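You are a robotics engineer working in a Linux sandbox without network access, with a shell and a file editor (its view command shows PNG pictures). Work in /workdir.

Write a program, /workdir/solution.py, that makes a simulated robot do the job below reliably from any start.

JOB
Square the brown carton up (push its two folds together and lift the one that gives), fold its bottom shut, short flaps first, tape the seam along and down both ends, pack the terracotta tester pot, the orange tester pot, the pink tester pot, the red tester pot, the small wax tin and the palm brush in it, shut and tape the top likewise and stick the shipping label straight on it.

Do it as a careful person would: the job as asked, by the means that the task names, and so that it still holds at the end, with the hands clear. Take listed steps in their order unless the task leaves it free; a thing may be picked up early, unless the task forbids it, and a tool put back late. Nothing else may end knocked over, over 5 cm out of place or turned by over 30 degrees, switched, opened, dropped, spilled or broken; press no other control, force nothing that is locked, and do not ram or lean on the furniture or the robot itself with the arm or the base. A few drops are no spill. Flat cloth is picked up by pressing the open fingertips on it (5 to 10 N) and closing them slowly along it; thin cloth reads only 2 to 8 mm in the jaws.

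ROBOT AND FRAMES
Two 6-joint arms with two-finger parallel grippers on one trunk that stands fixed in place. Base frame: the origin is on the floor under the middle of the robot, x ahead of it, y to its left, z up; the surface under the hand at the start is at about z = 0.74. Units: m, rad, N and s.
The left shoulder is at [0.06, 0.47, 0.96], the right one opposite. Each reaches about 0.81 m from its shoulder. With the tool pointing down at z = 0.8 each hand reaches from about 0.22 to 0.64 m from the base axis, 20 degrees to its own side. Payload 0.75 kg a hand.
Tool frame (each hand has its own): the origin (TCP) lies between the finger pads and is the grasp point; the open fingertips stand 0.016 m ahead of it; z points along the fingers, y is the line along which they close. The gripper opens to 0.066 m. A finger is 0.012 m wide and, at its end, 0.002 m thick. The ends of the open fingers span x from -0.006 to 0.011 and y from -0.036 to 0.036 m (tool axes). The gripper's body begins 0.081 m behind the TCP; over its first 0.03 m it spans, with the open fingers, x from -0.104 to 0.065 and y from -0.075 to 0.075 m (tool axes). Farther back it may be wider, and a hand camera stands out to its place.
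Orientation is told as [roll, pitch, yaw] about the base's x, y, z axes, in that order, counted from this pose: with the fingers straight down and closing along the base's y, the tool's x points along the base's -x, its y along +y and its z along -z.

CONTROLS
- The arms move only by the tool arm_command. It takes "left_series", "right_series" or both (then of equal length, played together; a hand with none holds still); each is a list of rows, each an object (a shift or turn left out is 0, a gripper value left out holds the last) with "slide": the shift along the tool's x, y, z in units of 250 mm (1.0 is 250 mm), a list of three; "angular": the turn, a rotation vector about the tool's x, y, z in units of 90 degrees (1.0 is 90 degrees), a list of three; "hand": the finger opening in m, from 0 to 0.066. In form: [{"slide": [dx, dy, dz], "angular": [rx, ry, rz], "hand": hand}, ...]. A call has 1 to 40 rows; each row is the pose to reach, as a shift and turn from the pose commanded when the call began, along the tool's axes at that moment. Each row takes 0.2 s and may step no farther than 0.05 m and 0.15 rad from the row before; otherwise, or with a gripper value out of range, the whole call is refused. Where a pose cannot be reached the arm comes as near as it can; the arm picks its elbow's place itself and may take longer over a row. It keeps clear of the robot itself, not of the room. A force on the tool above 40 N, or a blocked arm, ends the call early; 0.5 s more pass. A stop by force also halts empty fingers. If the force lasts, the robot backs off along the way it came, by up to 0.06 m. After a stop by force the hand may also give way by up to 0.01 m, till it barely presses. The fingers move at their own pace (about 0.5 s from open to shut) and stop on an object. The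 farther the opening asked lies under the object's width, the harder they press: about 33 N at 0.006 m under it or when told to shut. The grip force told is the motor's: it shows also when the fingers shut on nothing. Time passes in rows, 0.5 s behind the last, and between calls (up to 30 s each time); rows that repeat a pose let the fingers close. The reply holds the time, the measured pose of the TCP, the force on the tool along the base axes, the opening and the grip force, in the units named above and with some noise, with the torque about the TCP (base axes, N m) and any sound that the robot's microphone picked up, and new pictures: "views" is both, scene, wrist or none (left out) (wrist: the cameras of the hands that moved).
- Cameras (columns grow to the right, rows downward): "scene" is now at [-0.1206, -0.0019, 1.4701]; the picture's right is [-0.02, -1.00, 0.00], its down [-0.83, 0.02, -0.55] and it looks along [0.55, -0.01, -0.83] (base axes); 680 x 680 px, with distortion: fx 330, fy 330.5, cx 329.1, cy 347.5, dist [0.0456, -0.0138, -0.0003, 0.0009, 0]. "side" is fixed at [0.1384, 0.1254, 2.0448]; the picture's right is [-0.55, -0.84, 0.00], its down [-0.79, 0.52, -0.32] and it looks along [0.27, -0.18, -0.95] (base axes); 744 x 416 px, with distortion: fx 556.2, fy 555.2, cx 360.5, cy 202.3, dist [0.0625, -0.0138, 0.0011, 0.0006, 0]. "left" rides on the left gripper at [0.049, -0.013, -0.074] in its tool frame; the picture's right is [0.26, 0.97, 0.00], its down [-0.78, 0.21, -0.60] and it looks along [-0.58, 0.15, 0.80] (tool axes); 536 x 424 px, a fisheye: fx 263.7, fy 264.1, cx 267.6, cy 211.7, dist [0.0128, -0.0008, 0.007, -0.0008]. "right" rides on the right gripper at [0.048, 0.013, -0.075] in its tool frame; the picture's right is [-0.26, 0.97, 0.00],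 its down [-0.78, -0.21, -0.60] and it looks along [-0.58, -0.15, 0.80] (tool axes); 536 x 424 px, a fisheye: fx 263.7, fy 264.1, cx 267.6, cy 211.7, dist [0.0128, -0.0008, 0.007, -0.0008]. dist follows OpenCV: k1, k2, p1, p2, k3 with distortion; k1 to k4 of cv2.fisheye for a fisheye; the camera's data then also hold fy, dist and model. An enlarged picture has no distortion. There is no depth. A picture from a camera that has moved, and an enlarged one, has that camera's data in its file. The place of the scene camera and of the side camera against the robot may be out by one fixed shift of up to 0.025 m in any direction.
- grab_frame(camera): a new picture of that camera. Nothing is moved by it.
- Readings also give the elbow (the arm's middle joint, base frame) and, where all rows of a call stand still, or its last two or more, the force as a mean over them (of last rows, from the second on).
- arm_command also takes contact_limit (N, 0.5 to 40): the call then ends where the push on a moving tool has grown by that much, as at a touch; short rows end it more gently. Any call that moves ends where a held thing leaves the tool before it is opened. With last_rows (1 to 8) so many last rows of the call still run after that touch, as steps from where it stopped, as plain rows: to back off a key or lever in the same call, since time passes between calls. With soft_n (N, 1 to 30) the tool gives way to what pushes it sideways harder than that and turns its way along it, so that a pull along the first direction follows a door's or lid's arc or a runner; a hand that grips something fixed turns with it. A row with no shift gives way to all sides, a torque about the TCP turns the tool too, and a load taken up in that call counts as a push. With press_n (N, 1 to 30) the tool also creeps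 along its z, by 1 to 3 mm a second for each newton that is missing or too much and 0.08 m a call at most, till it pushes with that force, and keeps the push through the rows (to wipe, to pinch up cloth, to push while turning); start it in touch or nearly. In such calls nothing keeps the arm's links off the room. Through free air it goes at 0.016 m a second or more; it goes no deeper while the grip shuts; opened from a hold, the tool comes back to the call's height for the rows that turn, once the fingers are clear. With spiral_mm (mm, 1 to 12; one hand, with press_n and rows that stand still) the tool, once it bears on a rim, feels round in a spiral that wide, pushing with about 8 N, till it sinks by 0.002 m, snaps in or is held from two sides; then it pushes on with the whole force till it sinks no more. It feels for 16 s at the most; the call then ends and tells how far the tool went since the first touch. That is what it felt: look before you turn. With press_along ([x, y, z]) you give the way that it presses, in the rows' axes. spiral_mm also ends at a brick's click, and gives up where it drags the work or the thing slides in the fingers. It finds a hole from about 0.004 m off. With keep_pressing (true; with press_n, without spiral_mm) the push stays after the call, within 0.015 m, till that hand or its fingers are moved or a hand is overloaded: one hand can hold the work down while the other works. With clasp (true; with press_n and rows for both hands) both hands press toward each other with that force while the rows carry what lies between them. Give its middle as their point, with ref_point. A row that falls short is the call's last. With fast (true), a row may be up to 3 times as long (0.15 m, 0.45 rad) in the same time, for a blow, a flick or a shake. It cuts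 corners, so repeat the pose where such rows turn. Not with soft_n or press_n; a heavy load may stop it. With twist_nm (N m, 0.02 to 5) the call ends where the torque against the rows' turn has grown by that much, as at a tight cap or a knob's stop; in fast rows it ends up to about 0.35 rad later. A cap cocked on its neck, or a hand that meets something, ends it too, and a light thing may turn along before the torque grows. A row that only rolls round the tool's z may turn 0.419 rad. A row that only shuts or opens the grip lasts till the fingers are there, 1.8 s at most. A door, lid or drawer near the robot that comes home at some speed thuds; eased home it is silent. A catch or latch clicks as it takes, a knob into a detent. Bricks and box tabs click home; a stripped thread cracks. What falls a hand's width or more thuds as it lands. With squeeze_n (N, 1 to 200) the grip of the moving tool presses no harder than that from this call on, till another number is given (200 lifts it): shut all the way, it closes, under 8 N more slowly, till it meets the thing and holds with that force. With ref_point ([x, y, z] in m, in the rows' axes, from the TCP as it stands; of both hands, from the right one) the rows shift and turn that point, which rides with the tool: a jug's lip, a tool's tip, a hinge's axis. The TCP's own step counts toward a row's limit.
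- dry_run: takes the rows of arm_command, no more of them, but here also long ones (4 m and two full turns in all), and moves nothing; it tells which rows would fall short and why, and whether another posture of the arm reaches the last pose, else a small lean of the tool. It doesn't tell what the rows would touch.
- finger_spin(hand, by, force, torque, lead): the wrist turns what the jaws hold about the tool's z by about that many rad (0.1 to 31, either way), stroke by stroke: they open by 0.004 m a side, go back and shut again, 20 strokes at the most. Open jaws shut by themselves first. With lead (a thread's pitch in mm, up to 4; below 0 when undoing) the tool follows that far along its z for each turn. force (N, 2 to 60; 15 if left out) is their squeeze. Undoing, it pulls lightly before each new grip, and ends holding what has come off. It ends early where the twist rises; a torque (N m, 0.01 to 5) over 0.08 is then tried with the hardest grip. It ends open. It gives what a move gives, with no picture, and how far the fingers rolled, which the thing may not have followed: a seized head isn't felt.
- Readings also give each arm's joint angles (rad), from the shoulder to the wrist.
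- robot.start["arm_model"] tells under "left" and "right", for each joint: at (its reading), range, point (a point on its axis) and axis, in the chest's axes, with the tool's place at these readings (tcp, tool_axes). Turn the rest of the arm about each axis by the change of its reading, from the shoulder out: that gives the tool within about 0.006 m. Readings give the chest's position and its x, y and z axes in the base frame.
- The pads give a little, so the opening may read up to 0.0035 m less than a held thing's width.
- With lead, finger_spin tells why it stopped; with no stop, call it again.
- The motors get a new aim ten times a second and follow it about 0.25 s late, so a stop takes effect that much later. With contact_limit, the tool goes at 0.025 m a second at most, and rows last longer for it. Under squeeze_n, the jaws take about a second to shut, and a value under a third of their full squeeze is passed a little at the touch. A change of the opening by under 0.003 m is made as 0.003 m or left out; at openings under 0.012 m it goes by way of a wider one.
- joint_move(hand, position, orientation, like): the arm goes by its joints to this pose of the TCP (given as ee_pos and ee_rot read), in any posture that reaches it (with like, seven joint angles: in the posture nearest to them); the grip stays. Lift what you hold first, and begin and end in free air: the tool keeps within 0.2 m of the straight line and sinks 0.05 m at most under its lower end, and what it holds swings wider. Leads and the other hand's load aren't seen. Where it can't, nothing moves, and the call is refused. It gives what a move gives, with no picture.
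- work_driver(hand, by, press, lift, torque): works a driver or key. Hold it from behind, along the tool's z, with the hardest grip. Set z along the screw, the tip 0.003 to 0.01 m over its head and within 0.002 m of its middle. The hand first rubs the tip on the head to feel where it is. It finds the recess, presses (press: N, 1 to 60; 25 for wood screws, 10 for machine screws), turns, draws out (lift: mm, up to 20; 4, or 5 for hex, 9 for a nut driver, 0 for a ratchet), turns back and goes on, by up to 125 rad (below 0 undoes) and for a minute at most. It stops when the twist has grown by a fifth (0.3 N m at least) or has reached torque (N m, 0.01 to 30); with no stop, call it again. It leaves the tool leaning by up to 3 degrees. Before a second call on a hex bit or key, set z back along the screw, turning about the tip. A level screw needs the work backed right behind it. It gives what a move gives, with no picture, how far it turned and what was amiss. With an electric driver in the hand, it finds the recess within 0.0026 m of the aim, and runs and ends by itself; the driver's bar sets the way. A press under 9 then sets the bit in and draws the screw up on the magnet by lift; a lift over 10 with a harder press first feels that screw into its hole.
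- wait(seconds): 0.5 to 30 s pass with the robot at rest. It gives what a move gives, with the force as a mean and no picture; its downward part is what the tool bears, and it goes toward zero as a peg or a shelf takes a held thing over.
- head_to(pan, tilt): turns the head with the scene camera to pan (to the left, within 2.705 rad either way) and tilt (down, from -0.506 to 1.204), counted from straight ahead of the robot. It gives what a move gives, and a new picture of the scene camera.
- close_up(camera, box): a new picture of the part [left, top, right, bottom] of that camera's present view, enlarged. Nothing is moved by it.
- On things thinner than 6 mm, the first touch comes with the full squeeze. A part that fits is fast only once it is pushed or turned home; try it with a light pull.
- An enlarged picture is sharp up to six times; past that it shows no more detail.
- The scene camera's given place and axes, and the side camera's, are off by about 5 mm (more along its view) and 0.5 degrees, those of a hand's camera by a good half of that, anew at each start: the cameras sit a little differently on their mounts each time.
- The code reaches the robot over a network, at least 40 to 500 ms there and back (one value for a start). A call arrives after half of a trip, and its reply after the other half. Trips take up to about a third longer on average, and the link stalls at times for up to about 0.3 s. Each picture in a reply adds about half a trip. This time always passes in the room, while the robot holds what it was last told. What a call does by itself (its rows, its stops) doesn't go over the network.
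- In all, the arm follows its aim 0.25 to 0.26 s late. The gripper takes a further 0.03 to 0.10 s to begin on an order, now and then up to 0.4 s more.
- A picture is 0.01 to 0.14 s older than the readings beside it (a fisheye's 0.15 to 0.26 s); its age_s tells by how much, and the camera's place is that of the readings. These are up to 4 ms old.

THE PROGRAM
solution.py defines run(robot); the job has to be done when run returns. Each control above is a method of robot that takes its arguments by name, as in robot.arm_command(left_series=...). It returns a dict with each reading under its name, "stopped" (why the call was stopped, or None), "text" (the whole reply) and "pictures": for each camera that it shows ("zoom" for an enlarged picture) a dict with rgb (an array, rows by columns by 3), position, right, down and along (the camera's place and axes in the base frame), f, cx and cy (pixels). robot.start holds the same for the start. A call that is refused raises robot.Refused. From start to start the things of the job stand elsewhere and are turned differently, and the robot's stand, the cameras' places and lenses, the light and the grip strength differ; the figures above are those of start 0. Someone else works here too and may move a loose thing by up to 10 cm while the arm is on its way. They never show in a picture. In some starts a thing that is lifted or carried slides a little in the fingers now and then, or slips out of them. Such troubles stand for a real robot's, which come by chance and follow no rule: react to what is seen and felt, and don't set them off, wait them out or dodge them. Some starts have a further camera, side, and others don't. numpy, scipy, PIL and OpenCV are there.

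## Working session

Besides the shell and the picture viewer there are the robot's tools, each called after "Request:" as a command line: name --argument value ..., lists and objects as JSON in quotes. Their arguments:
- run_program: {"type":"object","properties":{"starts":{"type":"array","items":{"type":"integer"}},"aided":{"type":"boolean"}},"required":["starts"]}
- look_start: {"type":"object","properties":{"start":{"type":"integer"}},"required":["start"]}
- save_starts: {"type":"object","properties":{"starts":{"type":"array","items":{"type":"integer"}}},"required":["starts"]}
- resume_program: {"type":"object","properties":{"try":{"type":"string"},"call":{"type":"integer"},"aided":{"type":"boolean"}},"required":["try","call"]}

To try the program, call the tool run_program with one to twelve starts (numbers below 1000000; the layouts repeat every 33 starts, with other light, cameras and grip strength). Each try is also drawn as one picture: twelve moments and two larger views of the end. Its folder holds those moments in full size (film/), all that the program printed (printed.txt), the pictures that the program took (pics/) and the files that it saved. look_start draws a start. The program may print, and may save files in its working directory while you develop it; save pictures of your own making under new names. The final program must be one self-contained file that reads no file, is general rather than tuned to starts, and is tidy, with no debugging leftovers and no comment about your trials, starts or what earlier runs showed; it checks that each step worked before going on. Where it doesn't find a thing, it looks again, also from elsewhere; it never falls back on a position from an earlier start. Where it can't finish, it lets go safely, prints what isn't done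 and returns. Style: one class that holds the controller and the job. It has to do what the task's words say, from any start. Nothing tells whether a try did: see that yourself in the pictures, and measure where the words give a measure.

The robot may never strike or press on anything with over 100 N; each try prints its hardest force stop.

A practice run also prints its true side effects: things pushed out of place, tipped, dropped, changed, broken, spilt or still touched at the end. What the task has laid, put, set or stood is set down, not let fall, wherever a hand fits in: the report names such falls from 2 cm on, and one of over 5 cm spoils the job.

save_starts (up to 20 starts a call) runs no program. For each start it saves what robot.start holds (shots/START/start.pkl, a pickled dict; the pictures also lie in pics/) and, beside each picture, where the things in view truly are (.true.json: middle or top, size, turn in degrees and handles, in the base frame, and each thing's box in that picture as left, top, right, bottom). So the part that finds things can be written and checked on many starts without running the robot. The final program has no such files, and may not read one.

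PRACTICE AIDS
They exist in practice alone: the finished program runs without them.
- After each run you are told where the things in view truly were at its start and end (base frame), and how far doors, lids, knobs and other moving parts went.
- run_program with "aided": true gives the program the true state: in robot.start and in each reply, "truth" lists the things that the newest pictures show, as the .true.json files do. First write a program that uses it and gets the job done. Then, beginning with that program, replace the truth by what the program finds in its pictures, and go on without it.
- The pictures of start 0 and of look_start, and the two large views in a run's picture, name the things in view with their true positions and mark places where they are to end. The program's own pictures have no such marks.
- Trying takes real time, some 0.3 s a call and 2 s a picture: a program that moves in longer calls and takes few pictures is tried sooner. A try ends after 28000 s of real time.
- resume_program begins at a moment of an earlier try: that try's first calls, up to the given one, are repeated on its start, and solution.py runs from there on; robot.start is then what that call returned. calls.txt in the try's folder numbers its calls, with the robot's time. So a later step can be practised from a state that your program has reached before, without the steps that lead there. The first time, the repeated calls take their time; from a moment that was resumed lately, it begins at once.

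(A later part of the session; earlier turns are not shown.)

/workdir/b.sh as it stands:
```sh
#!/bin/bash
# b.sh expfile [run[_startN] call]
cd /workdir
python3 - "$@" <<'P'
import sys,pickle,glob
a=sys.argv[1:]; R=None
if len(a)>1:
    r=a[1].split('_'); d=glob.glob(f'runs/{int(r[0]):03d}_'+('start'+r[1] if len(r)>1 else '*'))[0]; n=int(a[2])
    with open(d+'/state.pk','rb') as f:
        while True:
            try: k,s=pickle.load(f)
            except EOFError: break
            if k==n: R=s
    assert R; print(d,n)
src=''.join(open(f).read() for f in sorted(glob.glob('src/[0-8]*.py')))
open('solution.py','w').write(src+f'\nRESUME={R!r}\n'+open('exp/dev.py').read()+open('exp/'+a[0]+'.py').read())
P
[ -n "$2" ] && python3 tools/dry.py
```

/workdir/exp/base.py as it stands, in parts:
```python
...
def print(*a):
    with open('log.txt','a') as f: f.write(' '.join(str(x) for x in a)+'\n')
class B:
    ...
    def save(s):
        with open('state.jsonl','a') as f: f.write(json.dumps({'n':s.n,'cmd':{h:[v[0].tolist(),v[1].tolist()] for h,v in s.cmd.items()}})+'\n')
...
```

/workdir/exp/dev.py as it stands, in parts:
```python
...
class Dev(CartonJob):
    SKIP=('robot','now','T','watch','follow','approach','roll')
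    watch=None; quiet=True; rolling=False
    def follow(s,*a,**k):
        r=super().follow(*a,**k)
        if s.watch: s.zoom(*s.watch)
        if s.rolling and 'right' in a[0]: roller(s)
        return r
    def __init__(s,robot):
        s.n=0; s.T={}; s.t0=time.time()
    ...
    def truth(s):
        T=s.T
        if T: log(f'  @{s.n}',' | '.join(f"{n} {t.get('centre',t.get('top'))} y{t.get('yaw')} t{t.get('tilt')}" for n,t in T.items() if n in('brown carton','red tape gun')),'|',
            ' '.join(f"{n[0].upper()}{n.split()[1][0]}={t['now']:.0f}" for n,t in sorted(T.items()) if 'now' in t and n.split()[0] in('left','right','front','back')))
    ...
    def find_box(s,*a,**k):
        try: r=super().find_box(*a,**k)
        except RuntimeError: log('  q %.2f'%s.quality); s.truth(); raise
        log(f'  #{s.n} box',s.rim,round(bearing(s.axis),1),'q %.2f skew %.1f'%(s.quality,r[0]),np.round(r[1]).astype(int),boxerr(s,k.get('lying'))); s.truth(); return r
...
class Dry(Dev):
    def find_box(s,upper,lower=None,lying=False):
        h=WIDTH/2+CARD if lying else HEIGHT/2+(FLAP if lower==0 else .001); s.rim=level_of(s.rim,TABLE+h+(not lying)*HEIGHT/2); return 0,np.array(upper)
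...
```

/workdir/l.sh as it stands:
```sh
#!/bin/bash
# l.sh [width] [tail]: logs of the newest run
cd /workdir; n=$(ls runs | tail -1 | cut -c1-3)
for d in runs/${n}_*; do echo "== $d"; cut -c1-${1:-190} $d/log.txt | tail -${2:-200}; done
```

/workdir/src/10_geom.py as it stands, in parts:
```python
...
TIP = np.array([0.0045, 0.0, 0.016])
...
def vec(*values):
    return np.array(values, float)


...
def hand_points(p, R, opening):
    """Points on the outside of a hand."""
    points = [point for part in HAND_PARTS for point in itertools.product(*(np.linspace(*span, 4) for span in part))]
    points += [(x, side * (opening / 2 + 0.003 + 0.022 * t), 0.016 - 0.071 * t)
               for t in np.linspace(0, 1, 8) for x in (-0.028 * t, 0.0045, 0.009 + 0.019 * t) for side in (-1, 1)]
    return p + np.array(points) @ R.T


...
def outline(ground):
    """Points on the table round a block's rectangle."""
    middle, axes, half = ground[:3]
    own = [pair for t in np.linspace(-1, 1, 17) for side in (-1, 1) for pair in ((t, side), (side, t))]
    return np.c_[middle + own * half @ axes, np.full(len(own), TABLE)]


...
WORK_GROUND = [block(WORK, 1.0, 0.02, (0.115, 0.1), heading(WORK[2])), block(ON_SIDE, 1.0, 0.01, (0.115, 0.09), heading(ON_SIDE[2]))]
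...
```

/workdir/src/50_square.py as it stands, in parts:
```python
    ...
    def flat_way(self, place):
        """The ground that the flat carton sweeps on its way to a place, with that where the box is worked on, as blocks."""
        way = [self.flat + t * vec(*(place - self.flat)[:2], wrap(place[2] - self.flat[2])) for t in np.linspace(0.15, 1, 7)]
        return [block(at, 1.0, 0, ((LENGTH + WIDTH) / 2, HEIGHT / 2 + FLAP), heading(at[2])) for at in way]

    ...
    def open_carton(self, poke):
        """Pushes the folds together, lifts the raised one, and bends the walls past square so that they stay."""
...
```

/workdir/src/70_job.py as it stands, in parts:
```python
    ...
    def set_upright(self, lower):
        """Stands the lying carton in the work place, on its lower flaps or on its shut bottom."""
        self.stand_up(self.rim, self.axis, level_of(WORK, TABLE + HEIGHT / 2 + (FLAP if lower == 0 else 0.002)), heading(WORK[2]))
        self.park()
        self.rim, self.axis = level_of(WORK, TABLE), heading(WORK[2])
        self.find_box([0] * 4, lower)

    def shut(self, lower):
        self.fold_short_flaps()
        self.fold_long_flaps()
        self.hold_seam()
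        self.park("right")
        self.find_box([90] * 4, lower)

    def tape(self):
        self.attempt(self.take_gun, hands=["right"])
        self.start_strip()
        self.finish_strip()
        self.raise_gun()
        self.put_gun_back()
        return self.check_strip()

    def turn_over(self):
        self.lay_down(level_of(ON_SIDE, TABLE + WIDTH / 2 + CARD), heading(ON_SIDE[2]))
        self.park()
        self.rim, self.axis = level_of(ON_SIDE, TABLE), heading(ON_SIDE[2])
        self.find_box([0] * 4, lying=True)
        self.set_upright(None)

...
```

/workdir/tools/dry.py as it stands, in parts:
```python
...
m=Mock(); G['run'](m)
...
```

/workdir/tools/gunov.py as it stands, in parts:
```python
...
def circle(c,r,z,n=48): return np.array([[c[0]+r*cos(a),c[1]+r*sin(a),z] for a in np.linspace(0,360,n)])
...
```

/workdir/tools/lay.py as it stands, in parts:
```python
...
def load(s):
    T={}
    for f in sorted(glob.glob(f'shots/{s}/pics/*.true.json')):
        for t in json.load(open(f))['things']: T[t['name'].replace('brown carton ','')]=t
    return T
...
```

View /workdir/runs/087_start4/film.png

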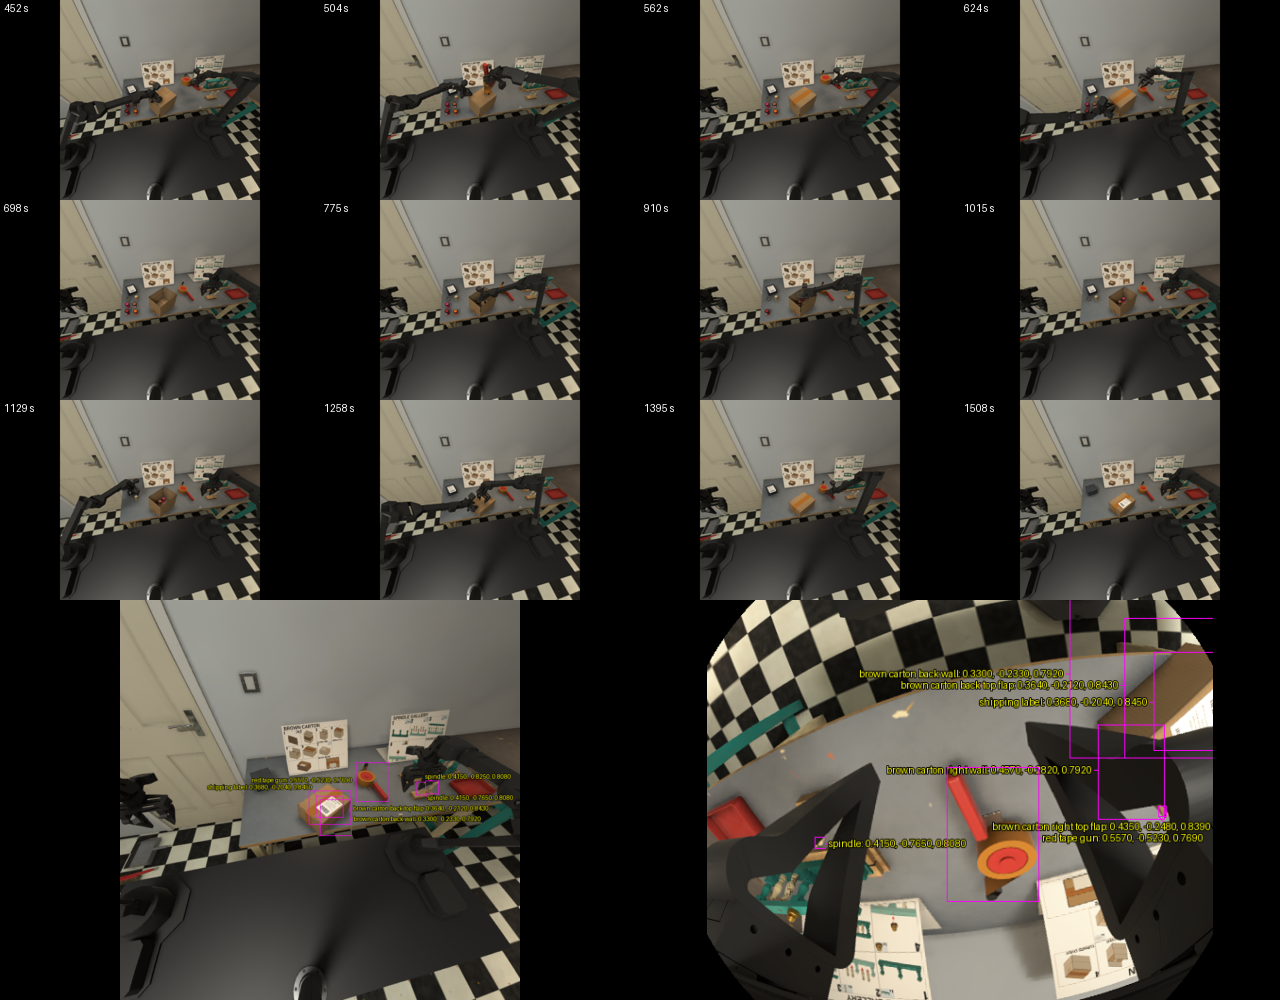

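```bash
cd /workdir; sed -n '/^61[0-9]/p;/^60[3-9]/p' runs/087_start4/calls.txt | cut -c1-120 | head -30; python3 - <<'P'
from PIL import Image
import glob
fs=['696_right','701_zoom','732_zoom']
im=Image.new('RGB',(1500,500))
for i,f in enumerate(fs):
    a=Image.open(f'runs/087_start4/pics/{f}.png').convert('RGB'); a.thumbnail((500,500)); im.paste(a,(500*i,0))
im.save('tmp/m.png')
P
```

```text
603 1327.6 s arm_command
604 1330.3 s arm_command
605 1335.3 s arm_command
606 1336.2 s joint_move
607 1338.5 s arm_command
608 1345.9 s arm_command
609 1349.0 s arm_command
610 1350.2 s arm_command
611 1351.3 s arm_command
612 1352.4 s arm_command
613 1354.4 s arm_command
614 1357.3 s arm_command
615 1361.8 s arm_command
616 1364.2 s arm_command
617 1369.7 s arm_command
618 1370.7 s joint_move
619 1371.6 s arm_command
```

View /workdir/tmp/m.png

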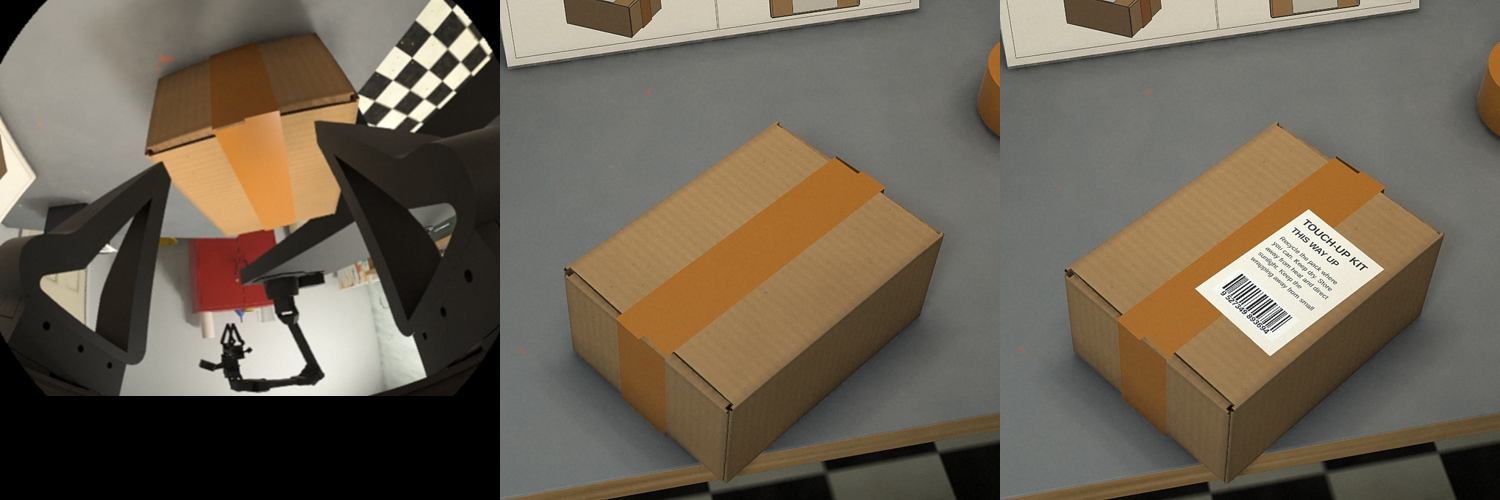

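```bash
cd /workdir; python3 - <<'P'
from PIL import Image
im=Image.new('RGB',(1500,500))
a=Image.open('runs/087_start4/pics/701_zoom.png').convert('RGB'); print(a.size); k=a.size[0]/500
im.paste(a.crop([int(v*k) for v in (80,290,240,450)]).resize((500,500),Image.BICUBIC),(0,0))
a=Image.open('runs/087_start4/pics/732_zoom.png').convert('RGB')
im.paste(a.crop([int(v*k) for v in (80,290,240,450)]).resize((500,500),Image.BICUBIC),(500,0))
im.paste(a.crop([int(v*k) for v in (290,120,420,250)]).resize((500,500),Image.BICUBIC),(1000,0))
im.save('tmp/m.png')
P
```

```text
(680, 680)
```

View /workdir/tmp/m.png

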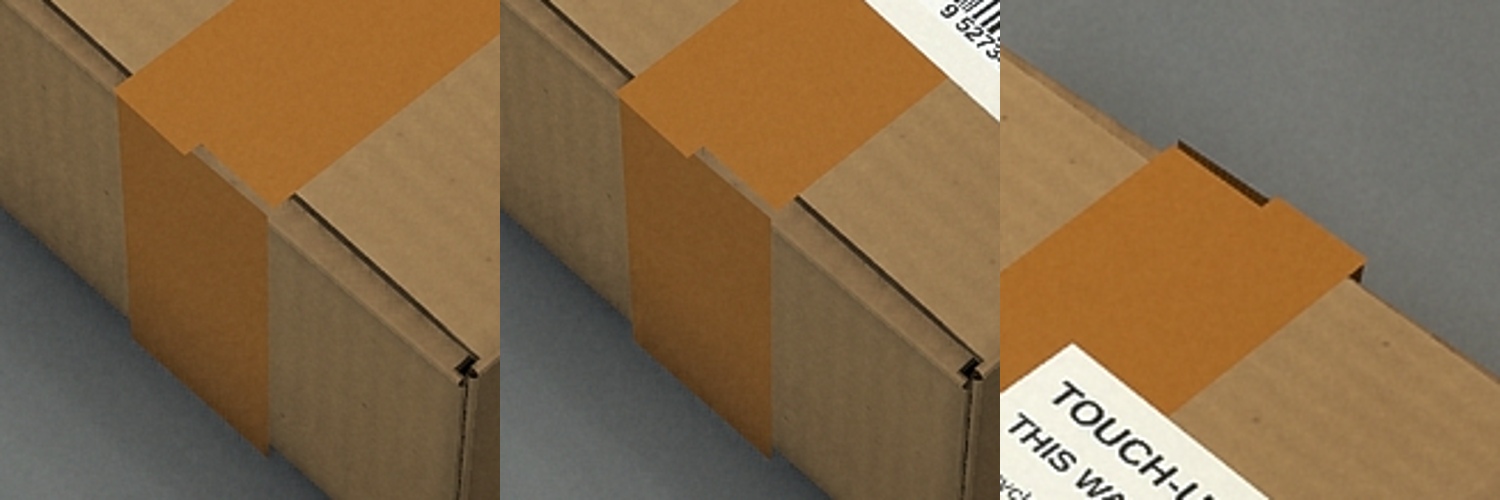

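```bash
cd /workdir; ./b.sh e59
```

```text
(no output)
```

Request:
run_program --starts '[1,2,12,7]' --aided true

```text
start 1: the program ran to its end; ended at 516 s after 231 calls; force stops 0; side effects: kit carton back bottom is still touched; kit carton front bottom is still touched; kit gun is still touched; picture: runs/088_start1/film.png
truly, at the start (base frame, m): brown carton middle [0.419, -0.204, 0.742], turned -86.0 degrees; terracotta tester pot middle [0.334, -0.029, 0.766], turned -31.0 degrees; brown carton inside top [0.374, -0.207, 0.823], turned -86.0 degrees; orange tester pot middle [0.353, 0.105, 0.766], turned -20.0 degrees; pink tester pot middle [0.303, 0.196, 0.766], turned -135.0 degrees; red tester pot middle [0.539, 0.071, 0.766], turned 92.0 degrees; small wax tin middle [0.429, 0.147, 0.754], turned 89.0 degrees; palm brush middle [0.451, -0.007, 0.771], turned -180.0 degrees; shipping label middle [0.631, 0.092, 0.815], turned -74.0 degrees; brown carton left bottom flap middle [0.33, -0.18, 0.748], turned to 0.0 degrees (shut 90.0, open 0.0); brown carton front bottom flap middle [0.328, -0.21, 0.742], turned to 0.0 degrees (shut 90.0, open 0.0); brown carton left wall middle [0.417, -0.174, 0.748], turned to 2.0 degrees (shut 90.0, open 0.0); brown carton back bottom flap middle [0.338, -0.37, 0.751], turned to 0.0 degrees (shut 90.0, open 0.0); brown carton left top flap middle [0.504, -0.168, 0.748], turned to 0.0 degrees (shut 90.0, open 0.0); brown carton front top flap middle [0.51, -0.198, 0.742], turned to 0.0 degrees (shut 90.0, open 0.0); brown carton back wall middle [0.43, -0.364, 0.751], turned to 178.0 degrees (shut 90.0, open 0.0)
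truly, at the end (base frame, m): brown carton middle [0.323, -0.228, 0.871], turned -61.0 degrees; terracotta tester pot middle [0.451, 0.07, 0.766], turned -15.0 degrees; brown carton inside top [0.394, -0.188, 0.916], turned -61.0 degrees; orange tester pot middle [0.353, 0.105, 0.766], turned -20.0 degrees; pink tester pot middle [0.303, 0.196, 0.766], turned -135.0 degrees; red tester pot middle [0.539, 0.071, 0.766], turned 92.0 degrees; small wax tin middle [0.429, 0.147, 0.754], turned 89.0 degrees; palm brush middle [0.511, 0.169, 0.771], turned -151.0 degrees; shipping label middle [0.631, 0.092, 0.815], turned -74.0 degrees; brown carton left bottom flap middle [0.359, -0.127, 0.918], turned to 90.0 degrees (shut 90.0, open 0.0); brown carton back bottom flap middle [0.431, -0.17, 0.922], turned to 90.3 degrees (shut 90.0, open 0.0); brown carton front bottom flap middle [0.358, -0.208, 0.922], turned to 90.3 degrees (shut 90.0, open 0.0); red tape gun middle [0.548, -0.585, 0.91], turned 27.0 degrees; brown carton left wall middle [0.34, -0.091, 0.871], turned to 89.1 degrees (shut 90.0, open 0.0); brown carton back wall middle [0.466, -0.15, 0.871], turned to 90.9 degrees (shut 90.0, open 0.0); brown carton right bottom flap middle [0.43, -0.251, 0.918], turned to 90.0 degrees (shut 90.0, open 0.0)
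truly, parts that move: brown carton left bottom flap turns from 90 (shut) to 0 (open) degrees: 0 at the start, 0 to 103.8 on the way, 90 at the end; brown carton front bottom flap turns from 90 (shut) to 0 (open) degrees: 0 at the start, 0 to 90.3 on the way, 90.3 at the end; brown carton left wall turns from 90 (shut) to 0 (open) degrees: 2 at the start, 2 to 134.5 on the way, 89.1 at the end; brown carton back bottom flap turns from 90 (shut) to 0 (open) degrees: 0 at the start, 0 to 90.3 on the way, 90.3 at the end; brown carton left top flap turns from 90 (shut) to 0 (open) degrees: 0 at the start, 0 to 0.4 on the way, 0.3 at the end; brown carton front top flap turns from 90 (shut) to 0 (open) degrees: 0 at the start, 0 to 0.3 on the way, 0.3 at the end; brown carton back wall turns from 90 (shut) to 0 (open) degrees: 178 at the start, 45.5 to 178 on the way, 90.9 at the end; brown carton back top flap turns from 90 (shut) to 0 (open) degrees: 0 at the start, 0 to 0.1 on the way, 0.1 at the end
the palm brush is not where it was; trying again

start 2: the program ran to its end; ended at 588 s after 277 calls; force stops 0; side effects: kit carton back bottom is still touched; kit carton front bottom is still touched; kit gun is still touched; picture: runs/088_start2/film.png
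truly, at the start (base frame, m): brown carton middle [0.39, -0.278, 0.742], turned -8.0 degrees; terracotta tester pot middle [0.316, -0.032, 0.766], turned -95.0 degrees; brown carton inside top [0.384, -0.322, 0.823], turned -8.0 degrees; orange tester pot middle [0.465, 0.098, 0.766], turned 41.0 degrees; pink tester pot middle [0.394, -0.043, 0.766], turned -125.0 degrees; red tester pot middle [0.314, 0.066, 0.766], turned 125.0 degrees; small wax tin middle [0.59, 0.079, 0.754], turned 3.0 degrees; palm brush middle [0.473, -0.083, 0.771], turned 91.0 degrees; shipping label middle [0.571, -0.049, 0.815], turned -100.0 degrees; brown carton left bottom flap middle [0.348, -0.36, 0.748], turned to 0.0 degrees (shut 90.0, open 0.0); brown carton left wall middle [0.36, -0.274, 0.748], turned to 2.0 degrees (shut 90.0, open 0.0); brown carton front bottom flap middle [0.377, -0.368, 0.742], turned to 0.0 degrees (shut 90.0, open 0.0); brown carton left top flap middle [0.373, -0.187, 0.748], turned to 0.0 degrees (shut 90.0, open 0.0); brown carton front top flap middle [0.403, -0.187, 0.742], turned to 0.0 degrees (shut 90.0, open 0.0); brown carton back bottom flap middle [0.536, -0.39, 0.751], turned to 0.0 degrees (shut 90.0, open 0.0); brown carton back wall middle [0.549, -0.3, 0.751], turned to 178.0 degrees (shut 90.0, open 0.0)
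truly, at the end (base frame, m): brown carton middle [0.311, -0.222, 0.871], turned -61.0 degrees; terracotta tester pot middle [0.563, -0.529, 0.766], turned -131.0 degrees; brown carton inside top [0.382, -0.182, 0.916], turned -61.0 degrees; orange tester pot middle [0.465, 0.098, 0.766], turned 41.0 degrees; pink tester pot middle [0.282, -0.474, 0.766], turned 165.0 degrees; red tester pot middle [0.311, 0.068, 0.762], turned -174.0 degrees; small wax tin middle [0.59, 0.079, 0.754], turned 3.0 degrees; palm brush middle [0.422, -0.511, 0.771], turned 72.0 degrees; shipping label middle [0.571, -0.049, 0.815], turned -100.0 degrees; brown carton left bottom flap middle [0.347, -0.122, 0.918], turned to 90.0 degrees (shut 90.0, open 0.0); brown carton front bottom flap middle [0.346, -0.202, 0.922], turned to 90.3 degrees (shut 90.0, open 0.0); brown carton back bottom flap middle [0.419, -0.165, 0.922], turned to 90.3 degrees (shut 90.0, open 0.0); red tape gun middle [0.452, -0.609, 0.917], turned -12.0 degrees; brown carton left wall middle [0.328, -0.086, 0.871], turned to 88.6 degrees (shut 90.0, open 0.0); brown carton back wall middle [0.455, -0.145, 0.871], turned to 91.4 degrees (shut 90.0, open 0.0); brown carton right bottom flap middle [0.418, -0.245, 0.918], turned to 90.0 degrees (shut 90.0, open 0.0)
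truly, parts that move: brown carton left bottom flap turns from 90 (shut) to 0 (open) degrees: 0 at the start, 0 to 107.6 on the way, 90 at the end; brown carton left wall turns from 90 (shut) to 0 (open) degrees: 2 at the start, 2 to 134.9 on the way, 88.6 at the end; brown carton front bottom flap turns from 90 (shut) to 0 (open) degrees: 0 at the start, -0.6 to 90.3 on the way, 90.3 at the end; brown carton left top flap turns from 90 (shut) to 0 (open) degrees: 0 at the start, 0 to 0.4 on the way, 0.3 at the end; brown carton front top flap turns from 90 (shut) to 0 (open) degrees: 0 at the start, 0 to 0.8 on the way, 0.8 at the end; brown carton back bottom flap turns from 90 (shut) to 0 (open) degrees: 0 at the start, 0 to 90.3 on the way, 90.3 at the end; brown carton back wall turns from 90 (shut) to 0 (open) degrees: 178 at the start, 45.1 to 178 on the way, 91.4 at the end; brown carton back top flap turns from 90 (shut) to 0 (open) degrees: 0 at the start, 0 to 0.2 on the way, 0.2 at the end

start 12: the program ran to its end; ended at 514 s after 236 calls; force stops 0; side effects: kit carton back bottom is still touched; kit carton front bottom is still touched; kit gun is still touched; picture: runs/088_start12/film.png
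truly, at the start (base frame, m): brown carton middle [0.416, -0.19, 0.742], turned -51.0 degrees; terracotta tester pot middle [0.353, -0.009, 0.766], turned 14.0 degrees; brown carton inside top [0.381, -0.218, 0.823], turned -51.0 degrees; orange tester pot middle [0.311, 0.167, 0.766], turned 172.0 degrees; pink tester pot middle [0.307, 0.091, 0.766], turned -28.0 degrees; red tester pot middle [0.421, 0.057, 0.766], turned -91.0 degrees; small wax tin middle [0.395, 0.146, 0.754], turned 63.0 degrees; palm brush middle [0.504, 0.046, 0.771], turned 138.0 degrees; shipping label middle [0.638, 0.098, 0.815], turned -114.0 degrees; brown carton left bottom flap middle [0.329, -0.221, 0.748], turned to 0.0 degrees (shut 90.0, open 0.0); brown carton left wall middle [0.397, -0.167, 0.748], turned to 2.0 degrees (shut 90.0, open 0.0); brown carton front bottom flap middle [0.344, -0.247, 0.742], turned to 0.0 degrees (shut 90.0, open 0.0); brown carton left top flap middle [0.465, -0.112, 0.748], turned to 0.0 degrees (shut 90.0, open 0.0); brown carton front top flap middle [0.487, -0.134, 0.742], turned to 0.0 degrees (shut 90.0, open 0.0); label feeder middle [0.662, 0.087, 0.777], turned -114.0 degrees; brown carton back bottom flap middle [0.444, -0.372, 0.751], turned to 0.0 degrees (shut 90.0, open 0.0)
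truly, at the end (base frame, m): brown carton middle [0.317, -0.22, 0.871], turned -61.0 degrees; terracotta tester pot middle [0.475, 0.126, 0.766], turned 33.0 degrees; brown carton inside top [0.388, -0.18, 0.916], turned -61.0 degrees; orange tester pot middle [0.311, 0.167, 0.766], turned 172.0 degrees; pink tester pot middle [0.307, 0.091, 0.766], turned -28.0 degrees; red tester pot middle [0.421, 0.057, 0.766], turned -91.0 degrees; small wax tin middle [0.395, 0.146, 0.754], turned 63.0 degrees; palm brush middle [0.573, 0.008, 0.771], turned 162.0 degrees; shipping label middle [0.638, 0.098, 0.815], turned -114.0 degrees; brown carton left bottom flap middle [0.353, -0.121, 0.918], turned to 90.0 degrees (shut 90.0, open 0.0); brown carton front bottom flap middle [0.352, -0.2, 0.922], turned to 90.3 degrees (shut 90.0, open 0.0); brown carton back bottom flap middle [0.426, -0.164, 0.922], turned to 90.3 degrees (shut 90.0, open 0.0); red tape gun middle [0.516, -0.596, 0.915], turned -1.0 degrees; brown carton left wall middle [0.334, -0.085, 0.871], turned to 88.0 degrees (shut 90.0, open 0.0); brown carton back wall middle [0.462, -0.144, 0.871], turned to 92.0 degrees (shut 90.0, open 0.0); brown carton right bottom flap middle [0.425, -0.244, 0.918], turned to 90.0 degrees (shut 90.0, open 0.0)
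truly, parts that move: brown carton left bottom flap turns from 90 (shut) to 0 (open) degrees: 0 at the start, 0 to 105.9 on the way, 90 at the end; brown carton left wall turns from 90 (shut) to 0 (open) degrees: 2 at the start, 2 to 134.5 on the way, 88 at the end; brown carton front bottom flap turns from 90 (shut) to 0 (open) degrees: 0 at the start, 0 to 90.3 on the way, 90.3 at the end; brown carton left top flap turns from 90 (shut) to 0 (open) degrees: 0 at the start, 0 to 0 on the way, 0 at the end; brown carton front top flap turns from 90 (shut) to 0 (open) degrees: 0 at the start, 0 to 0.2 on the way, 0.2 at the end; brown carton back bottom flap turns from 90 (shut) to 0 (open) degrees: 0 at the start, 0 to 90.3 on the way, 90.3 at the end; brown carton back wall turns from 90 (shut) to 0 (open) degrees: 178 at the start, 45.5 to 178 on the way, 92 at the end; brown carton back top flap turns from 90 (shut) to 0 (open) degrees: 0 at the start, 0 to 0.4 on the way, 0.4 at the end

start 7: the program ran to its end; ended at 472 s after 198 calls; force stops 0; side effects: kit carton back bottom is still touched; kit carton front bottom is still touched; kit gun is still touched; picture: runs/088_start7/film.png
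truly, at the start (base frame, m): terracotta tester pot middle [0.268, 0.125, 0.766], turned 96.0 degrees; brown carton inside top [0.473, -0.133, 0.823], turned -97.0 degrees; orange tester pot middle [0.289, -0.007, 0.766], turned -87.0 degrees; pink tester pot middle [0.41, 0.068, 0.766], turned 176.0 degrees; red tester pot middle [0.351, 0.138, 0.766], turned -22.0 degrees; small wax tin middle [0.434, 0.146, 0.754], turned -66.0 degrees; palm brush middle [0.316, -0.151, 0.771], turned -176.0 degrees; shipping label middle [0.601, 0.082, 0.815], turned -93.0 degrees; brown carton left bottom flap middle [0.434, -0.098, 0.748], turned to 0.0 degrees (shut 90.0, open 0.0); brown carton front bottom flap middle [0.427, -0.127, 0.742], turned to 0.0 degrees (shut 90.0, open 0.0); brown carton back bottom flap middle [0.408, -0.286, 0.751], turned to 0.0 degrees (shut 90.0, open 0.0); brown carton left wall middle [0.521, -0.108, 0.748], turned to 2.0 degrees (shut 90.0, open 0.0); brown carton back wall middle [0.498, -0.297, 0.751], turned to 178.0 degrees (shut 90.0, open 0.0); label feeder middle [0.627, 0.081, 0.777], turned -93.0 degrees; brown carton left top flap middle [0.608, -0.118, 0.748], turned to 0.0 degrees (shut 90.0, open 0.0); brown carton front top flap middle [0.608, -0.149, 0.742], turned to 0.0 degrees (shut 90.0, open 0.0)
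truly, at the end (base frame, m): brown carton middle [0.325, -0.231, 0.871], turned -60.0 degrees; terracotta tester pot middle [0.268, 0.125, 0.766], turned 96.0 degrees; brown carton inside top [0.396, -0.191, 0.916], turned -60.0 degrees; orange tester pot middle [0.289, -0.007, 0.766], turned -87.0 degrees; pink tester pot middle [0.41, 0.068, 0.766], turned 176.0 degrees; red tester pot middle [0.351, 0.138, 0.766], turned -22.0 degrees; small wax tin middle [0.434, 0.146, 0.754], turned -66.0 degrees; palm brush middle [0.287, -0.373, 0.771], turned 120.0 degrees; shipping label middle [0.601, 0.082, 0.815], turned -93.0 degrees; brown carton left bottom flap middle [0.361, -0.13, 0.918], turned to 90.0 degrees (shut 90.0, open 0.0); brown carton back bottom flap middle [0.433, -0.173, 0.922], turned to 90.3 degrees (shut 90.0, open 0.0); red tape gun middle [0.45, -0.61, 0.917], turned 10.0 degrees; brown carton front bottom flap middle [0.361, -0.211, 0.922], turned to 90.3 degrees (shut 90.0, open 0.0); brown carton left wall middle [0.342, -0.095, 0.871], turned to 88.9 degrees (shut 90.0, open 0.0); brown carton back wall middle [0.469, -0.153, 0.871], turned to 91.1 degrees (shut 90.0, open 0.0); brown carton right bottom flap middle [0.433, -0.253, 0.918], turned to 90.0 degrees (shut 90.0, open 0.0)
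truly, parts that move: brown carton left bottom flap turns from 90 (shut) to 0 (open) degrees: 0 at the start, 0 to 106.1 on the way, 90 at the end; brown carton front bottom flap turns from 90 (shut) to 0 (open) degrees: 0 at the start, 0 to 90.3 on the way, 90.3 at the end; brown carton back bottom flap turns from 90 (shut) to 0 (open) degrees: 0 at the start, 0 to 90.3 on the way, 90.3 at the end; brown carton left wall turns from 90 (shut) to 0 (open) degrees: 2 at the start, 2 to 134.2 on the way, 88.9 at the end; brown carton back wall turns from 90 (shut) to 0 (open) degrees: 178 at the start, 45.8 to 178 on the way, 91.1 at the end; brown carton left top flap turns from 90 (shut) to 0 (open) degrees: 0 at the start, 0 to 0.4 on the way, 0.3 at the end; brown carton front top flap turns from 90 (shut) to 0 (open) degrees: 0 at the start, 0 to 0.4 on the way, 0.4 at the end; brown carton back top flap turns from 90 (shut) to 0 (open) degrees: 0 at the start, 0 to 0 on the way, 0 at the end
```

```bash
cd /workdir; ./l.sh 150 60 | grep -v "@" | cut -c1-130 | grep -v -E "fold_|hold_seam|take_gun| gun | label "; python3 - <<'P'
import pickle
f=open('runs/088_start2/truth.pk','rb'); last=None
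while True:
    try: n,T=pickle.load(f)
    except EOFError: break
    t=T.get('red tester pot')
    if t and (t['centre'],t.get('tilt'))!=last: last=(t['centre'],t.get('tilt')); print(n,last)
P
```

```text
== runs/088_start1
  #8 flat [  0.435  -0.294 -85.59 ] err 10 -11 0.4
  #52 flat [  0.435  -0.294 -85.614] err 10 -11 0.4
  #59 flat [  0.426  -0.284 -85.392] err 1 0 0.6
  #67 things red[538,71]e[-1,0] ter[334,-30]e[0,-1] ora[352,104]e[-1,-1] pin[302,194]e[-1,-2] wax[428,146]e[-1,-1] pal[449,-7]e[-2
#69 t=125 real=116 > pick left terracotta pot 0.09
  #74 confirm [1 2] q 0.89 err [1 1]
#92 t=182 real=142 > pick right palm brush 0.09
  confirm q 0.00
#97 !! pick: the palm brush is not where it was
#97 t=194 real=149 > let_go left
#101 t=198 real=151 > let_go right
  #106 flat [  0.426  -0.284 -85.409] err 1 0 0.6
  #114 things red[538,71]e[-1,0] ter[451,70]e[0,0] ora[352,104]e[-1,-1] pin[302,194]e[-1,-2] wax[428,146]e[-1,-1] pal[376,19]e[-1,
#116 t=210 real=172 > pick left palm brush 0.09
  #121 confirm [2 2] q 0.87 err [1 1]
  #138 flat [  0.426  -0.284 -85.406] err 1 0 0.6
#138 t=252 real=198 > drag_flat [-0.027  0.078  0.   ]
  #145 flat [  0.399  -0.2   -85.066] err 1 1 0.9
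#145 t=271 real=208 > turn_flat 13.066
  #152 flat [  0.382  -0.206 -70.264] err 1 0 0.4
#152 t=293 real=221 > drag_flat [ 0.016 -0.     0.   ]
  #159 flat [  0.404  -0.206 -69.893] err 0 0 0.8
#159 t=310 real=230 > open_carton 0.009
  #179 box [ 0.415 -0.232  0.823] -70.4 q 0.89 skew -3.7 [-6  3  0 -1] err 1 3 0 0.3 n4
#179 t=391 real=296 > stand_up [ 0.415 -0.232  0.823] [ 0.336 -0.942  0.   ] [ 0.395 -0.19   0.871] [ 0.515 -0.857  0.   ]
   #182 ["right hand out of reach, approached as far as the arm can: row 5 (row 5: the arm would meet the robot's body; short by 0
  #193 box [ 0.398 -0.192  0.922] -59.6 q 0.91 skew 2.4 [-1  6  2 -1] err 4 3 0 0.5 n2
  #218 box [ 0.394 -0.187  0.922] -59.4 q 0.92 skew 1.9 [90 90 90 90] err -2 1 0 1.2 n4
  #226 confirm [0 0] q 0.61 err [7 4]
end #231 t=516 real=425
== runs/088_start12
  #8 flat [  0.473  -0.255 -51.473] err 8 -3 0.0
  #53 flat [  0.474  -0.255 -51.482] err 8 -3 0.0
  #60 flat [  0.466  -0.25  -50.836] err 0 2 0.7
  #68 things red[420,61]e[-1,4] ter[351,-5]e[-2,4] pin[305,94]e[-2,3] ora[309,171]e[-2,4] wax[393,150]e[-2,4] pal[501,50]e[-3,4]
#70 t=127 real=113 > pick left terracotta pot 0.09
  #75 confirm [ 1 -1] q 0.88 err [0 2]
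#93 t=176 real=137 > pick left palm brush 0.09
  #98 confirm [1 0] q 0.79 err [-1  4]
  #115 flat [  0.466  -0.25  -50.846] err 0 2 0.7
#115 t=210 real=162 > drag_flat [-0.036  0.022  0.   ]
  #122 flat [  0.435  -0.227 -51.552] err 0 3 0.8
#122 t=226 real=173 > turn_flat -16.0
  #129 flat [  0.433  -0.199 -84.467] err 1 3 1.0
#129 t=244 real=186 > turn_flat 12.467
  #136 flat [  0.421  -0.184 -61.846] err 0 3 0.8
#136 t=257 real=194 > drag_flat [-0.002 -0.037  0.   ]
  #143 flat [  0.425  -0.219 -61.308] err 0 3 0.6
#143 t=274 real=205 > turn_flat -10.692
  #150 flat [  0.423  -0.198 -84.46 ] err 0 3 0.4
#150 t=291 real=215 > turn_flat 12.46
  #157 flat [  0.439  -0.194 -70.017] err 0 3 0.6
#157 t=304 real=223 > drag_flat [-0.021 -0.027  0.   ]
  #164 flat [  0.422  -0.219 -70.415] err 1 3 1.0
#164 t=321 real=234 > open_carton 0.009
  #184 box [ 0.432 -0.245  0.823] -70.6 q 0.89 skew -2.5 [-4  1  0  0] err -2 3 0 0.0 n3
#184 t=399 real=300 > stand_up [ 0.432 -0.245  0.823] [ 0.331 -0.943  0.   ] [ 0.395 -0.19   0.871] [ 0.515 -0.857  0.   ]
   #187 ["right hand out of reach, approached as far as the arm can: row 5 (row 5: the arm would meet the robot's body; short by 0
  #198 box [ 0.392 -0.184  0.922] -59.4 q 0.86 skew 3.2 [ 0  0 -2 -2] err -1 1 0 -0.1 n2
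  #223 box [ 0.388 -0.178  0.922] -59.8 q 0.96 skew 3.0 [90 90 90 90] err -4 1 0 0.9 n4
  #231 confirm [4 1] q 0.60 err [12  4]
end #236 t=514 real=423
== runs/088_start2
  #8 flat [ 0.453 -0.298 -8.265] err -16 -9 -0.2
  #50 flat [ 0.453 -0.298 -8.269] err -16 -9 -0.2
  #57 flat [ 0.479 -0.287 -7.962] err 10 3 0.1
  #65 things ora[471,102]e[6,4] red[320,69]e[6,3] ter[323,-30]e[7,2] pin[401,-41]e[7,2] wax[597,83]e[7,4] pal[480,-80]e[7,3]
#67 t=103 real=99 > pick right palm brush 0.09
  #72 confirm [ 0 -4] q 0.72 err [ 7 -1]
#90 t=152 real=128 > pick right pink pot 0.09
  #95 confirm [ 1 -4] q 0.84 err [ 8 -1]
#113 t=189 real=155 > pick right terracotta pot 0.09
  #118 confirm [ 2 -5] q 0.84 err [ 8 -3]
  #135 flat [ 0.479 -0.287 -7.958] err 10 3 0.1
#135 t=226 real=184 > drag_flat [-0.023  0.023  0.   ]
  #142 flat [ 0.456 -0.261 -7.204] err 9 2 0.3
#142 t=241 real=194 > turn_flat -16.0
  #149 flat [  0.46   -0.237 -22.268] err 8 2 0.2
#149 t=254 real=203 > turn_flat -16.0
  #156 flat [  0.465  -0.207 -34.167] err 8 2 0.6
#156 t=269 real=212 > drag_flat [-0.049 -0.019  0.   ]
  #163 flat [  0.422  -0.222 -31.758] err 8 2 0.2
#163 t=286 real=222 > turn_flat -16.0
  #170 flat [  0.41   -0.196 -64.348] err 7 2 0.4
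#170 t=305 real=234 > drag_flat [-0.037  0.014  0.   ]
  #177 flat [  0.376  -0.178 -66.076] err 8 3 -0.3
#177 t=322 real=244 > turn_flat -13.924
  #184 flat [  0.369  -0.158 -91.742] err 2 3 1.1
#184 t=339 real=255 > turn_flat 11.742
  #191 flat [  0.355  -0.166 -83.778] err 8 3 -1.8
#191 t=360 real=270 > turn_flat 3.778
  #198 flat [  0.353  -0.165 -81.003] err 8 2 -1.4
#198 t=381 real=282 > drag_flat [ 0.02  -0.017  0.   ]
  #205 flat [  0.378  -0.186 -79.716] err 7 2 0.5
#205 t=397 real=292 > open_carton 0.009
  #225 box [ 0.384 -0.213  0.823] -79.0 q 0.91 skew -3.7 [-10   1  -1  -3] err 0 9 0 0.6 n4
#225 t=473 real=358 > stand_up [ 0.384 -0.213  0.823] [ 0.191 -0.982  0.   ] [ 0.395 -0.19   0.871] [ 0.515 -0.857  0.   ]
  #239 box [ 0.392 -0.186  0.922] -59.0 q 0.90 skew 1.3 [ 0  1 -1 -2] err 2 7 0 0.8 n3
  #264 box [ 0.389 -0.18   0.922] -60.2 q 0.97 skew 1.9 [90 90 90 90] err 0 7 0 0.4 n4
  #272 confirm [0 1] q 0.58 err [16  1]
end #277 t=588 real=479
== runs/088_start7
  #8 flat [  0.504  -0.194 -96.371] err -4 23 0.5
  #52 flat [  0.504  -0.194 -96.353] err -4 23 0.6
  #59 flat [  0.508  -0.213 -95.974] err 1 4 0.9
  #67 things pin[408,70]e[-2,2] ter[266,126]e[-2,1] red[350,139]e[-1,1] ora[288,-5]e[-1,2] wax[431,148]e[-3,2] pal[315,-148]e[-1,3
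#69 t=129 real=116 > pick right palm brush 0.09
  #74 confirm [-1 -2] q 0.77 err [-1  2]
  #91 flat [  0.508  -0.213 -95.952] err 1 4 1.0
#91 t=178 real=142 > drag_flat [-0.046 -0.005  0.   ]
  #98 flat [  0.465  -0.217 -98.629] err 0 3 0.6
#98 t=196 real=153 > turn_flat 16.0
  #105 flat [  0.44   -0.215 -82.788] err -1 4 0.3
#105 t=218 real=167 > turn_flat 10.788
  #112 flat [  0.42   -0.217 -72.533] err 0 4 0.7
#112 t=240 real=181 > drag_flat [ 0.019 -0.004  0.   ]
  #119 flat [  0.443  -0.221 -76.236] err 0 4 1.0
#119 t=256 real=192 > turn_flat 4.236
  #126 flat [  0.436  -0.224 -71.959] err 0 3 0.7
#126 t=277 real=204 > open_carton 0.009
  #146 box [ 0.448 -0.251  0.823] -73.1 q 0.86 skew -3.1 [-4  2 -1  0] err -4 3 0 0.1 n3
#146 t=355 real=265 > stand_up [ 0.448 -0.251  0.823] [ 0.291 -0.957  0.   ] [ 0.395 -0.19   0.871] [ 0.515 -0.857  0.   ]
  #160 box [ 0.4   -0.192  0.922] -58.8 q 0.88 skew 3.4 [-1  6  2 -2] err 1 4 0 0.5 n2
  #185 box [ 0.396 -0.186  0.922] -60.5 q 0.93 skew 1.6 [90 90 90 90] err -5 2 0 -0.3 n4
  #193 confirm [ 4 -2] q 0.62 err [10  6]
end #198 t=472 real=387
7 ([0.314, 0.066, 0.766], 0)
225 ([0.311, 0.068, 0.762], 88)
```

```bash
cd /workdir; cat > exp/e62.py <<'P'
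def script(b):
    pts={}
    play=b.play
    def rec(rows,**o):
        for h,rs in rows.items():
            for r in rs:
                P=hand_points(r[0],r[1],.04); P=P[P[:,2]<.822]
                if len(P): pts.setdefault(tag[0],[]).append(P)
        play(rows,**o)
    b.play=rec; tag=['x']
    b.flat=vec(.41,-.21,-72)
    tag[0]='open'
    b.tip_of=lambda h: b.aim[h][0]+b.aim[h][1]@TIP
    b.open_carton(.009); b.find_box([0]*4,0,lying=True)
    tag[0]='stand'; b.set_upright(0)
    tag[0]='shut'; b.shut(0)
    tag[0]='tape'; b.tape()
    tag[0]='turn'; b.turn_over()
    im=np.full((900,500,3),255,np.uint8)
    def uv(p): return (int((.7-p[0])*1000),int((.25-p[1])*1000))
    im=np.full((550,1000,3),255,np.uint8)
    def uv(p): return (int((.25-p[1])*1000),int((.72-p[0])*1000))
    for y in np.arange(-.7,.25,.1): cv2.line(im,uv((0,y)),uv((.8,y)),(220,)*3); cv2.putText(im,'%.1f'%y,uv((.18,y)),0,.4,(0,0,0))
    for x in np.arange(.2,.75,.1): cv2.line(im,uv((x,.3)),uv((x,-.8)),(220,)*3); cv2.putText(im,'%.1f'%x,uv((x,.24)),0,.4,(0,0,0))
    for k,(t,c) in enumerate(dict(open=(255,0,0),stand=(0,160,0),shut=(0,160,200),tape=(0,0,255),turn=(200,0,200)).items()):
        cv2.putText(im,t,(900,20+20*k),0,.5,c)
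        for P in pts.get(t,[]):
            for p in P: cv2.circle(im,uv(p),2 if p[2]<.802 else 0,c,-1)
    for g in WORK_GROUND+b.flat_way(b.flat)[:1]:
        for p in outline(g): cv2.circle(im,uv(p),1,(0,0,0),-1)
    cv2.imwrite('/workdir/tmp/m.png',im)
P
./b.sh e62 88_1 159
```

```text
runs/088_start1 159Traceback (most recent call last):
  File "/workdir/tools/dry.py", line 48, in <module>
    m=Mock(); G['run'](m)
              ~~~~~~~~^^^
  File "solution.py", line 1757, in run
    b.dump(); log(f"end #{b.n} t={b.now['time_s']:.0f} real={time.time()-b.t0:.0f}")
    ~~~~~~^^
  File "solution.py", line 1687, in dump
    with open('state.pk','ab') as f: pickle.dump((s.n,pickle.dumps(strip(d))),f)
                                                      ~~~~~~~~~~~~^^^^^^^^^^
AttributeError: Can't get local object 'script.<locals>.rec'
```

View /workdir/tmp/m.png

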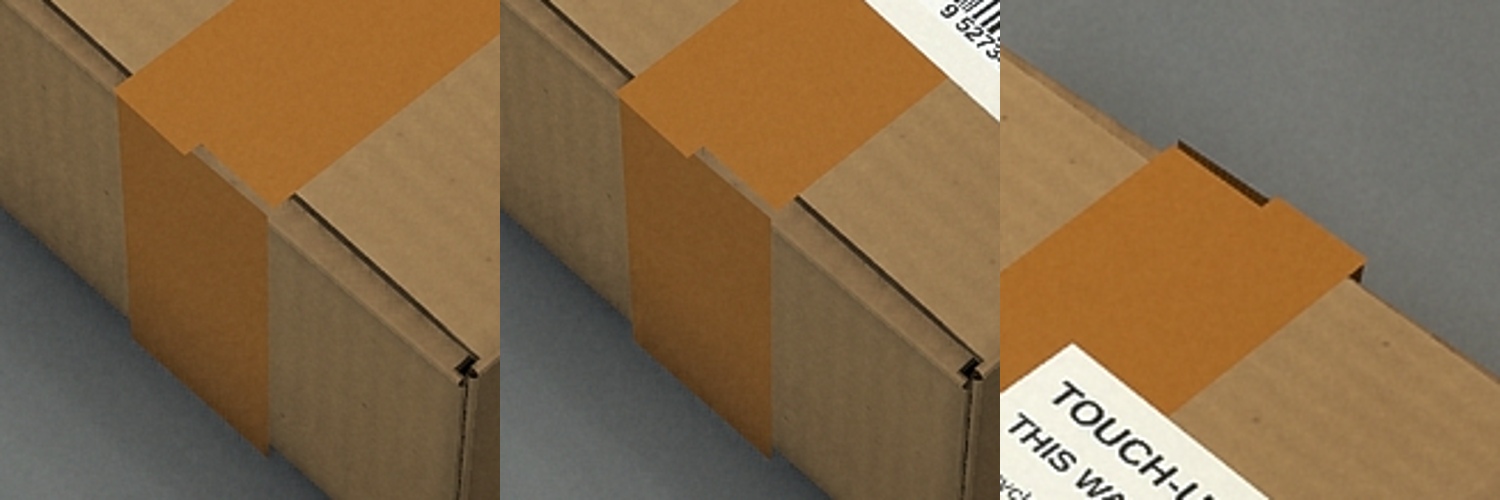

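```bash
cd /workdir; sed -i "s/SKIP=('robot',/SKIP=('play','tip_of','robot',/" exp/dev.py; ./b.sh e62 88_1 159 | tail -3
```

```text
DRY #198: hands 24 mm apart [('left', [0, 22, 16]), ('right', [-3, 52, -36])]
DRY #241: hands 27 mm apart [('left', [-113, -21, -109]), ('right', [22, -74, -81])]
DRY t=368 ok
```

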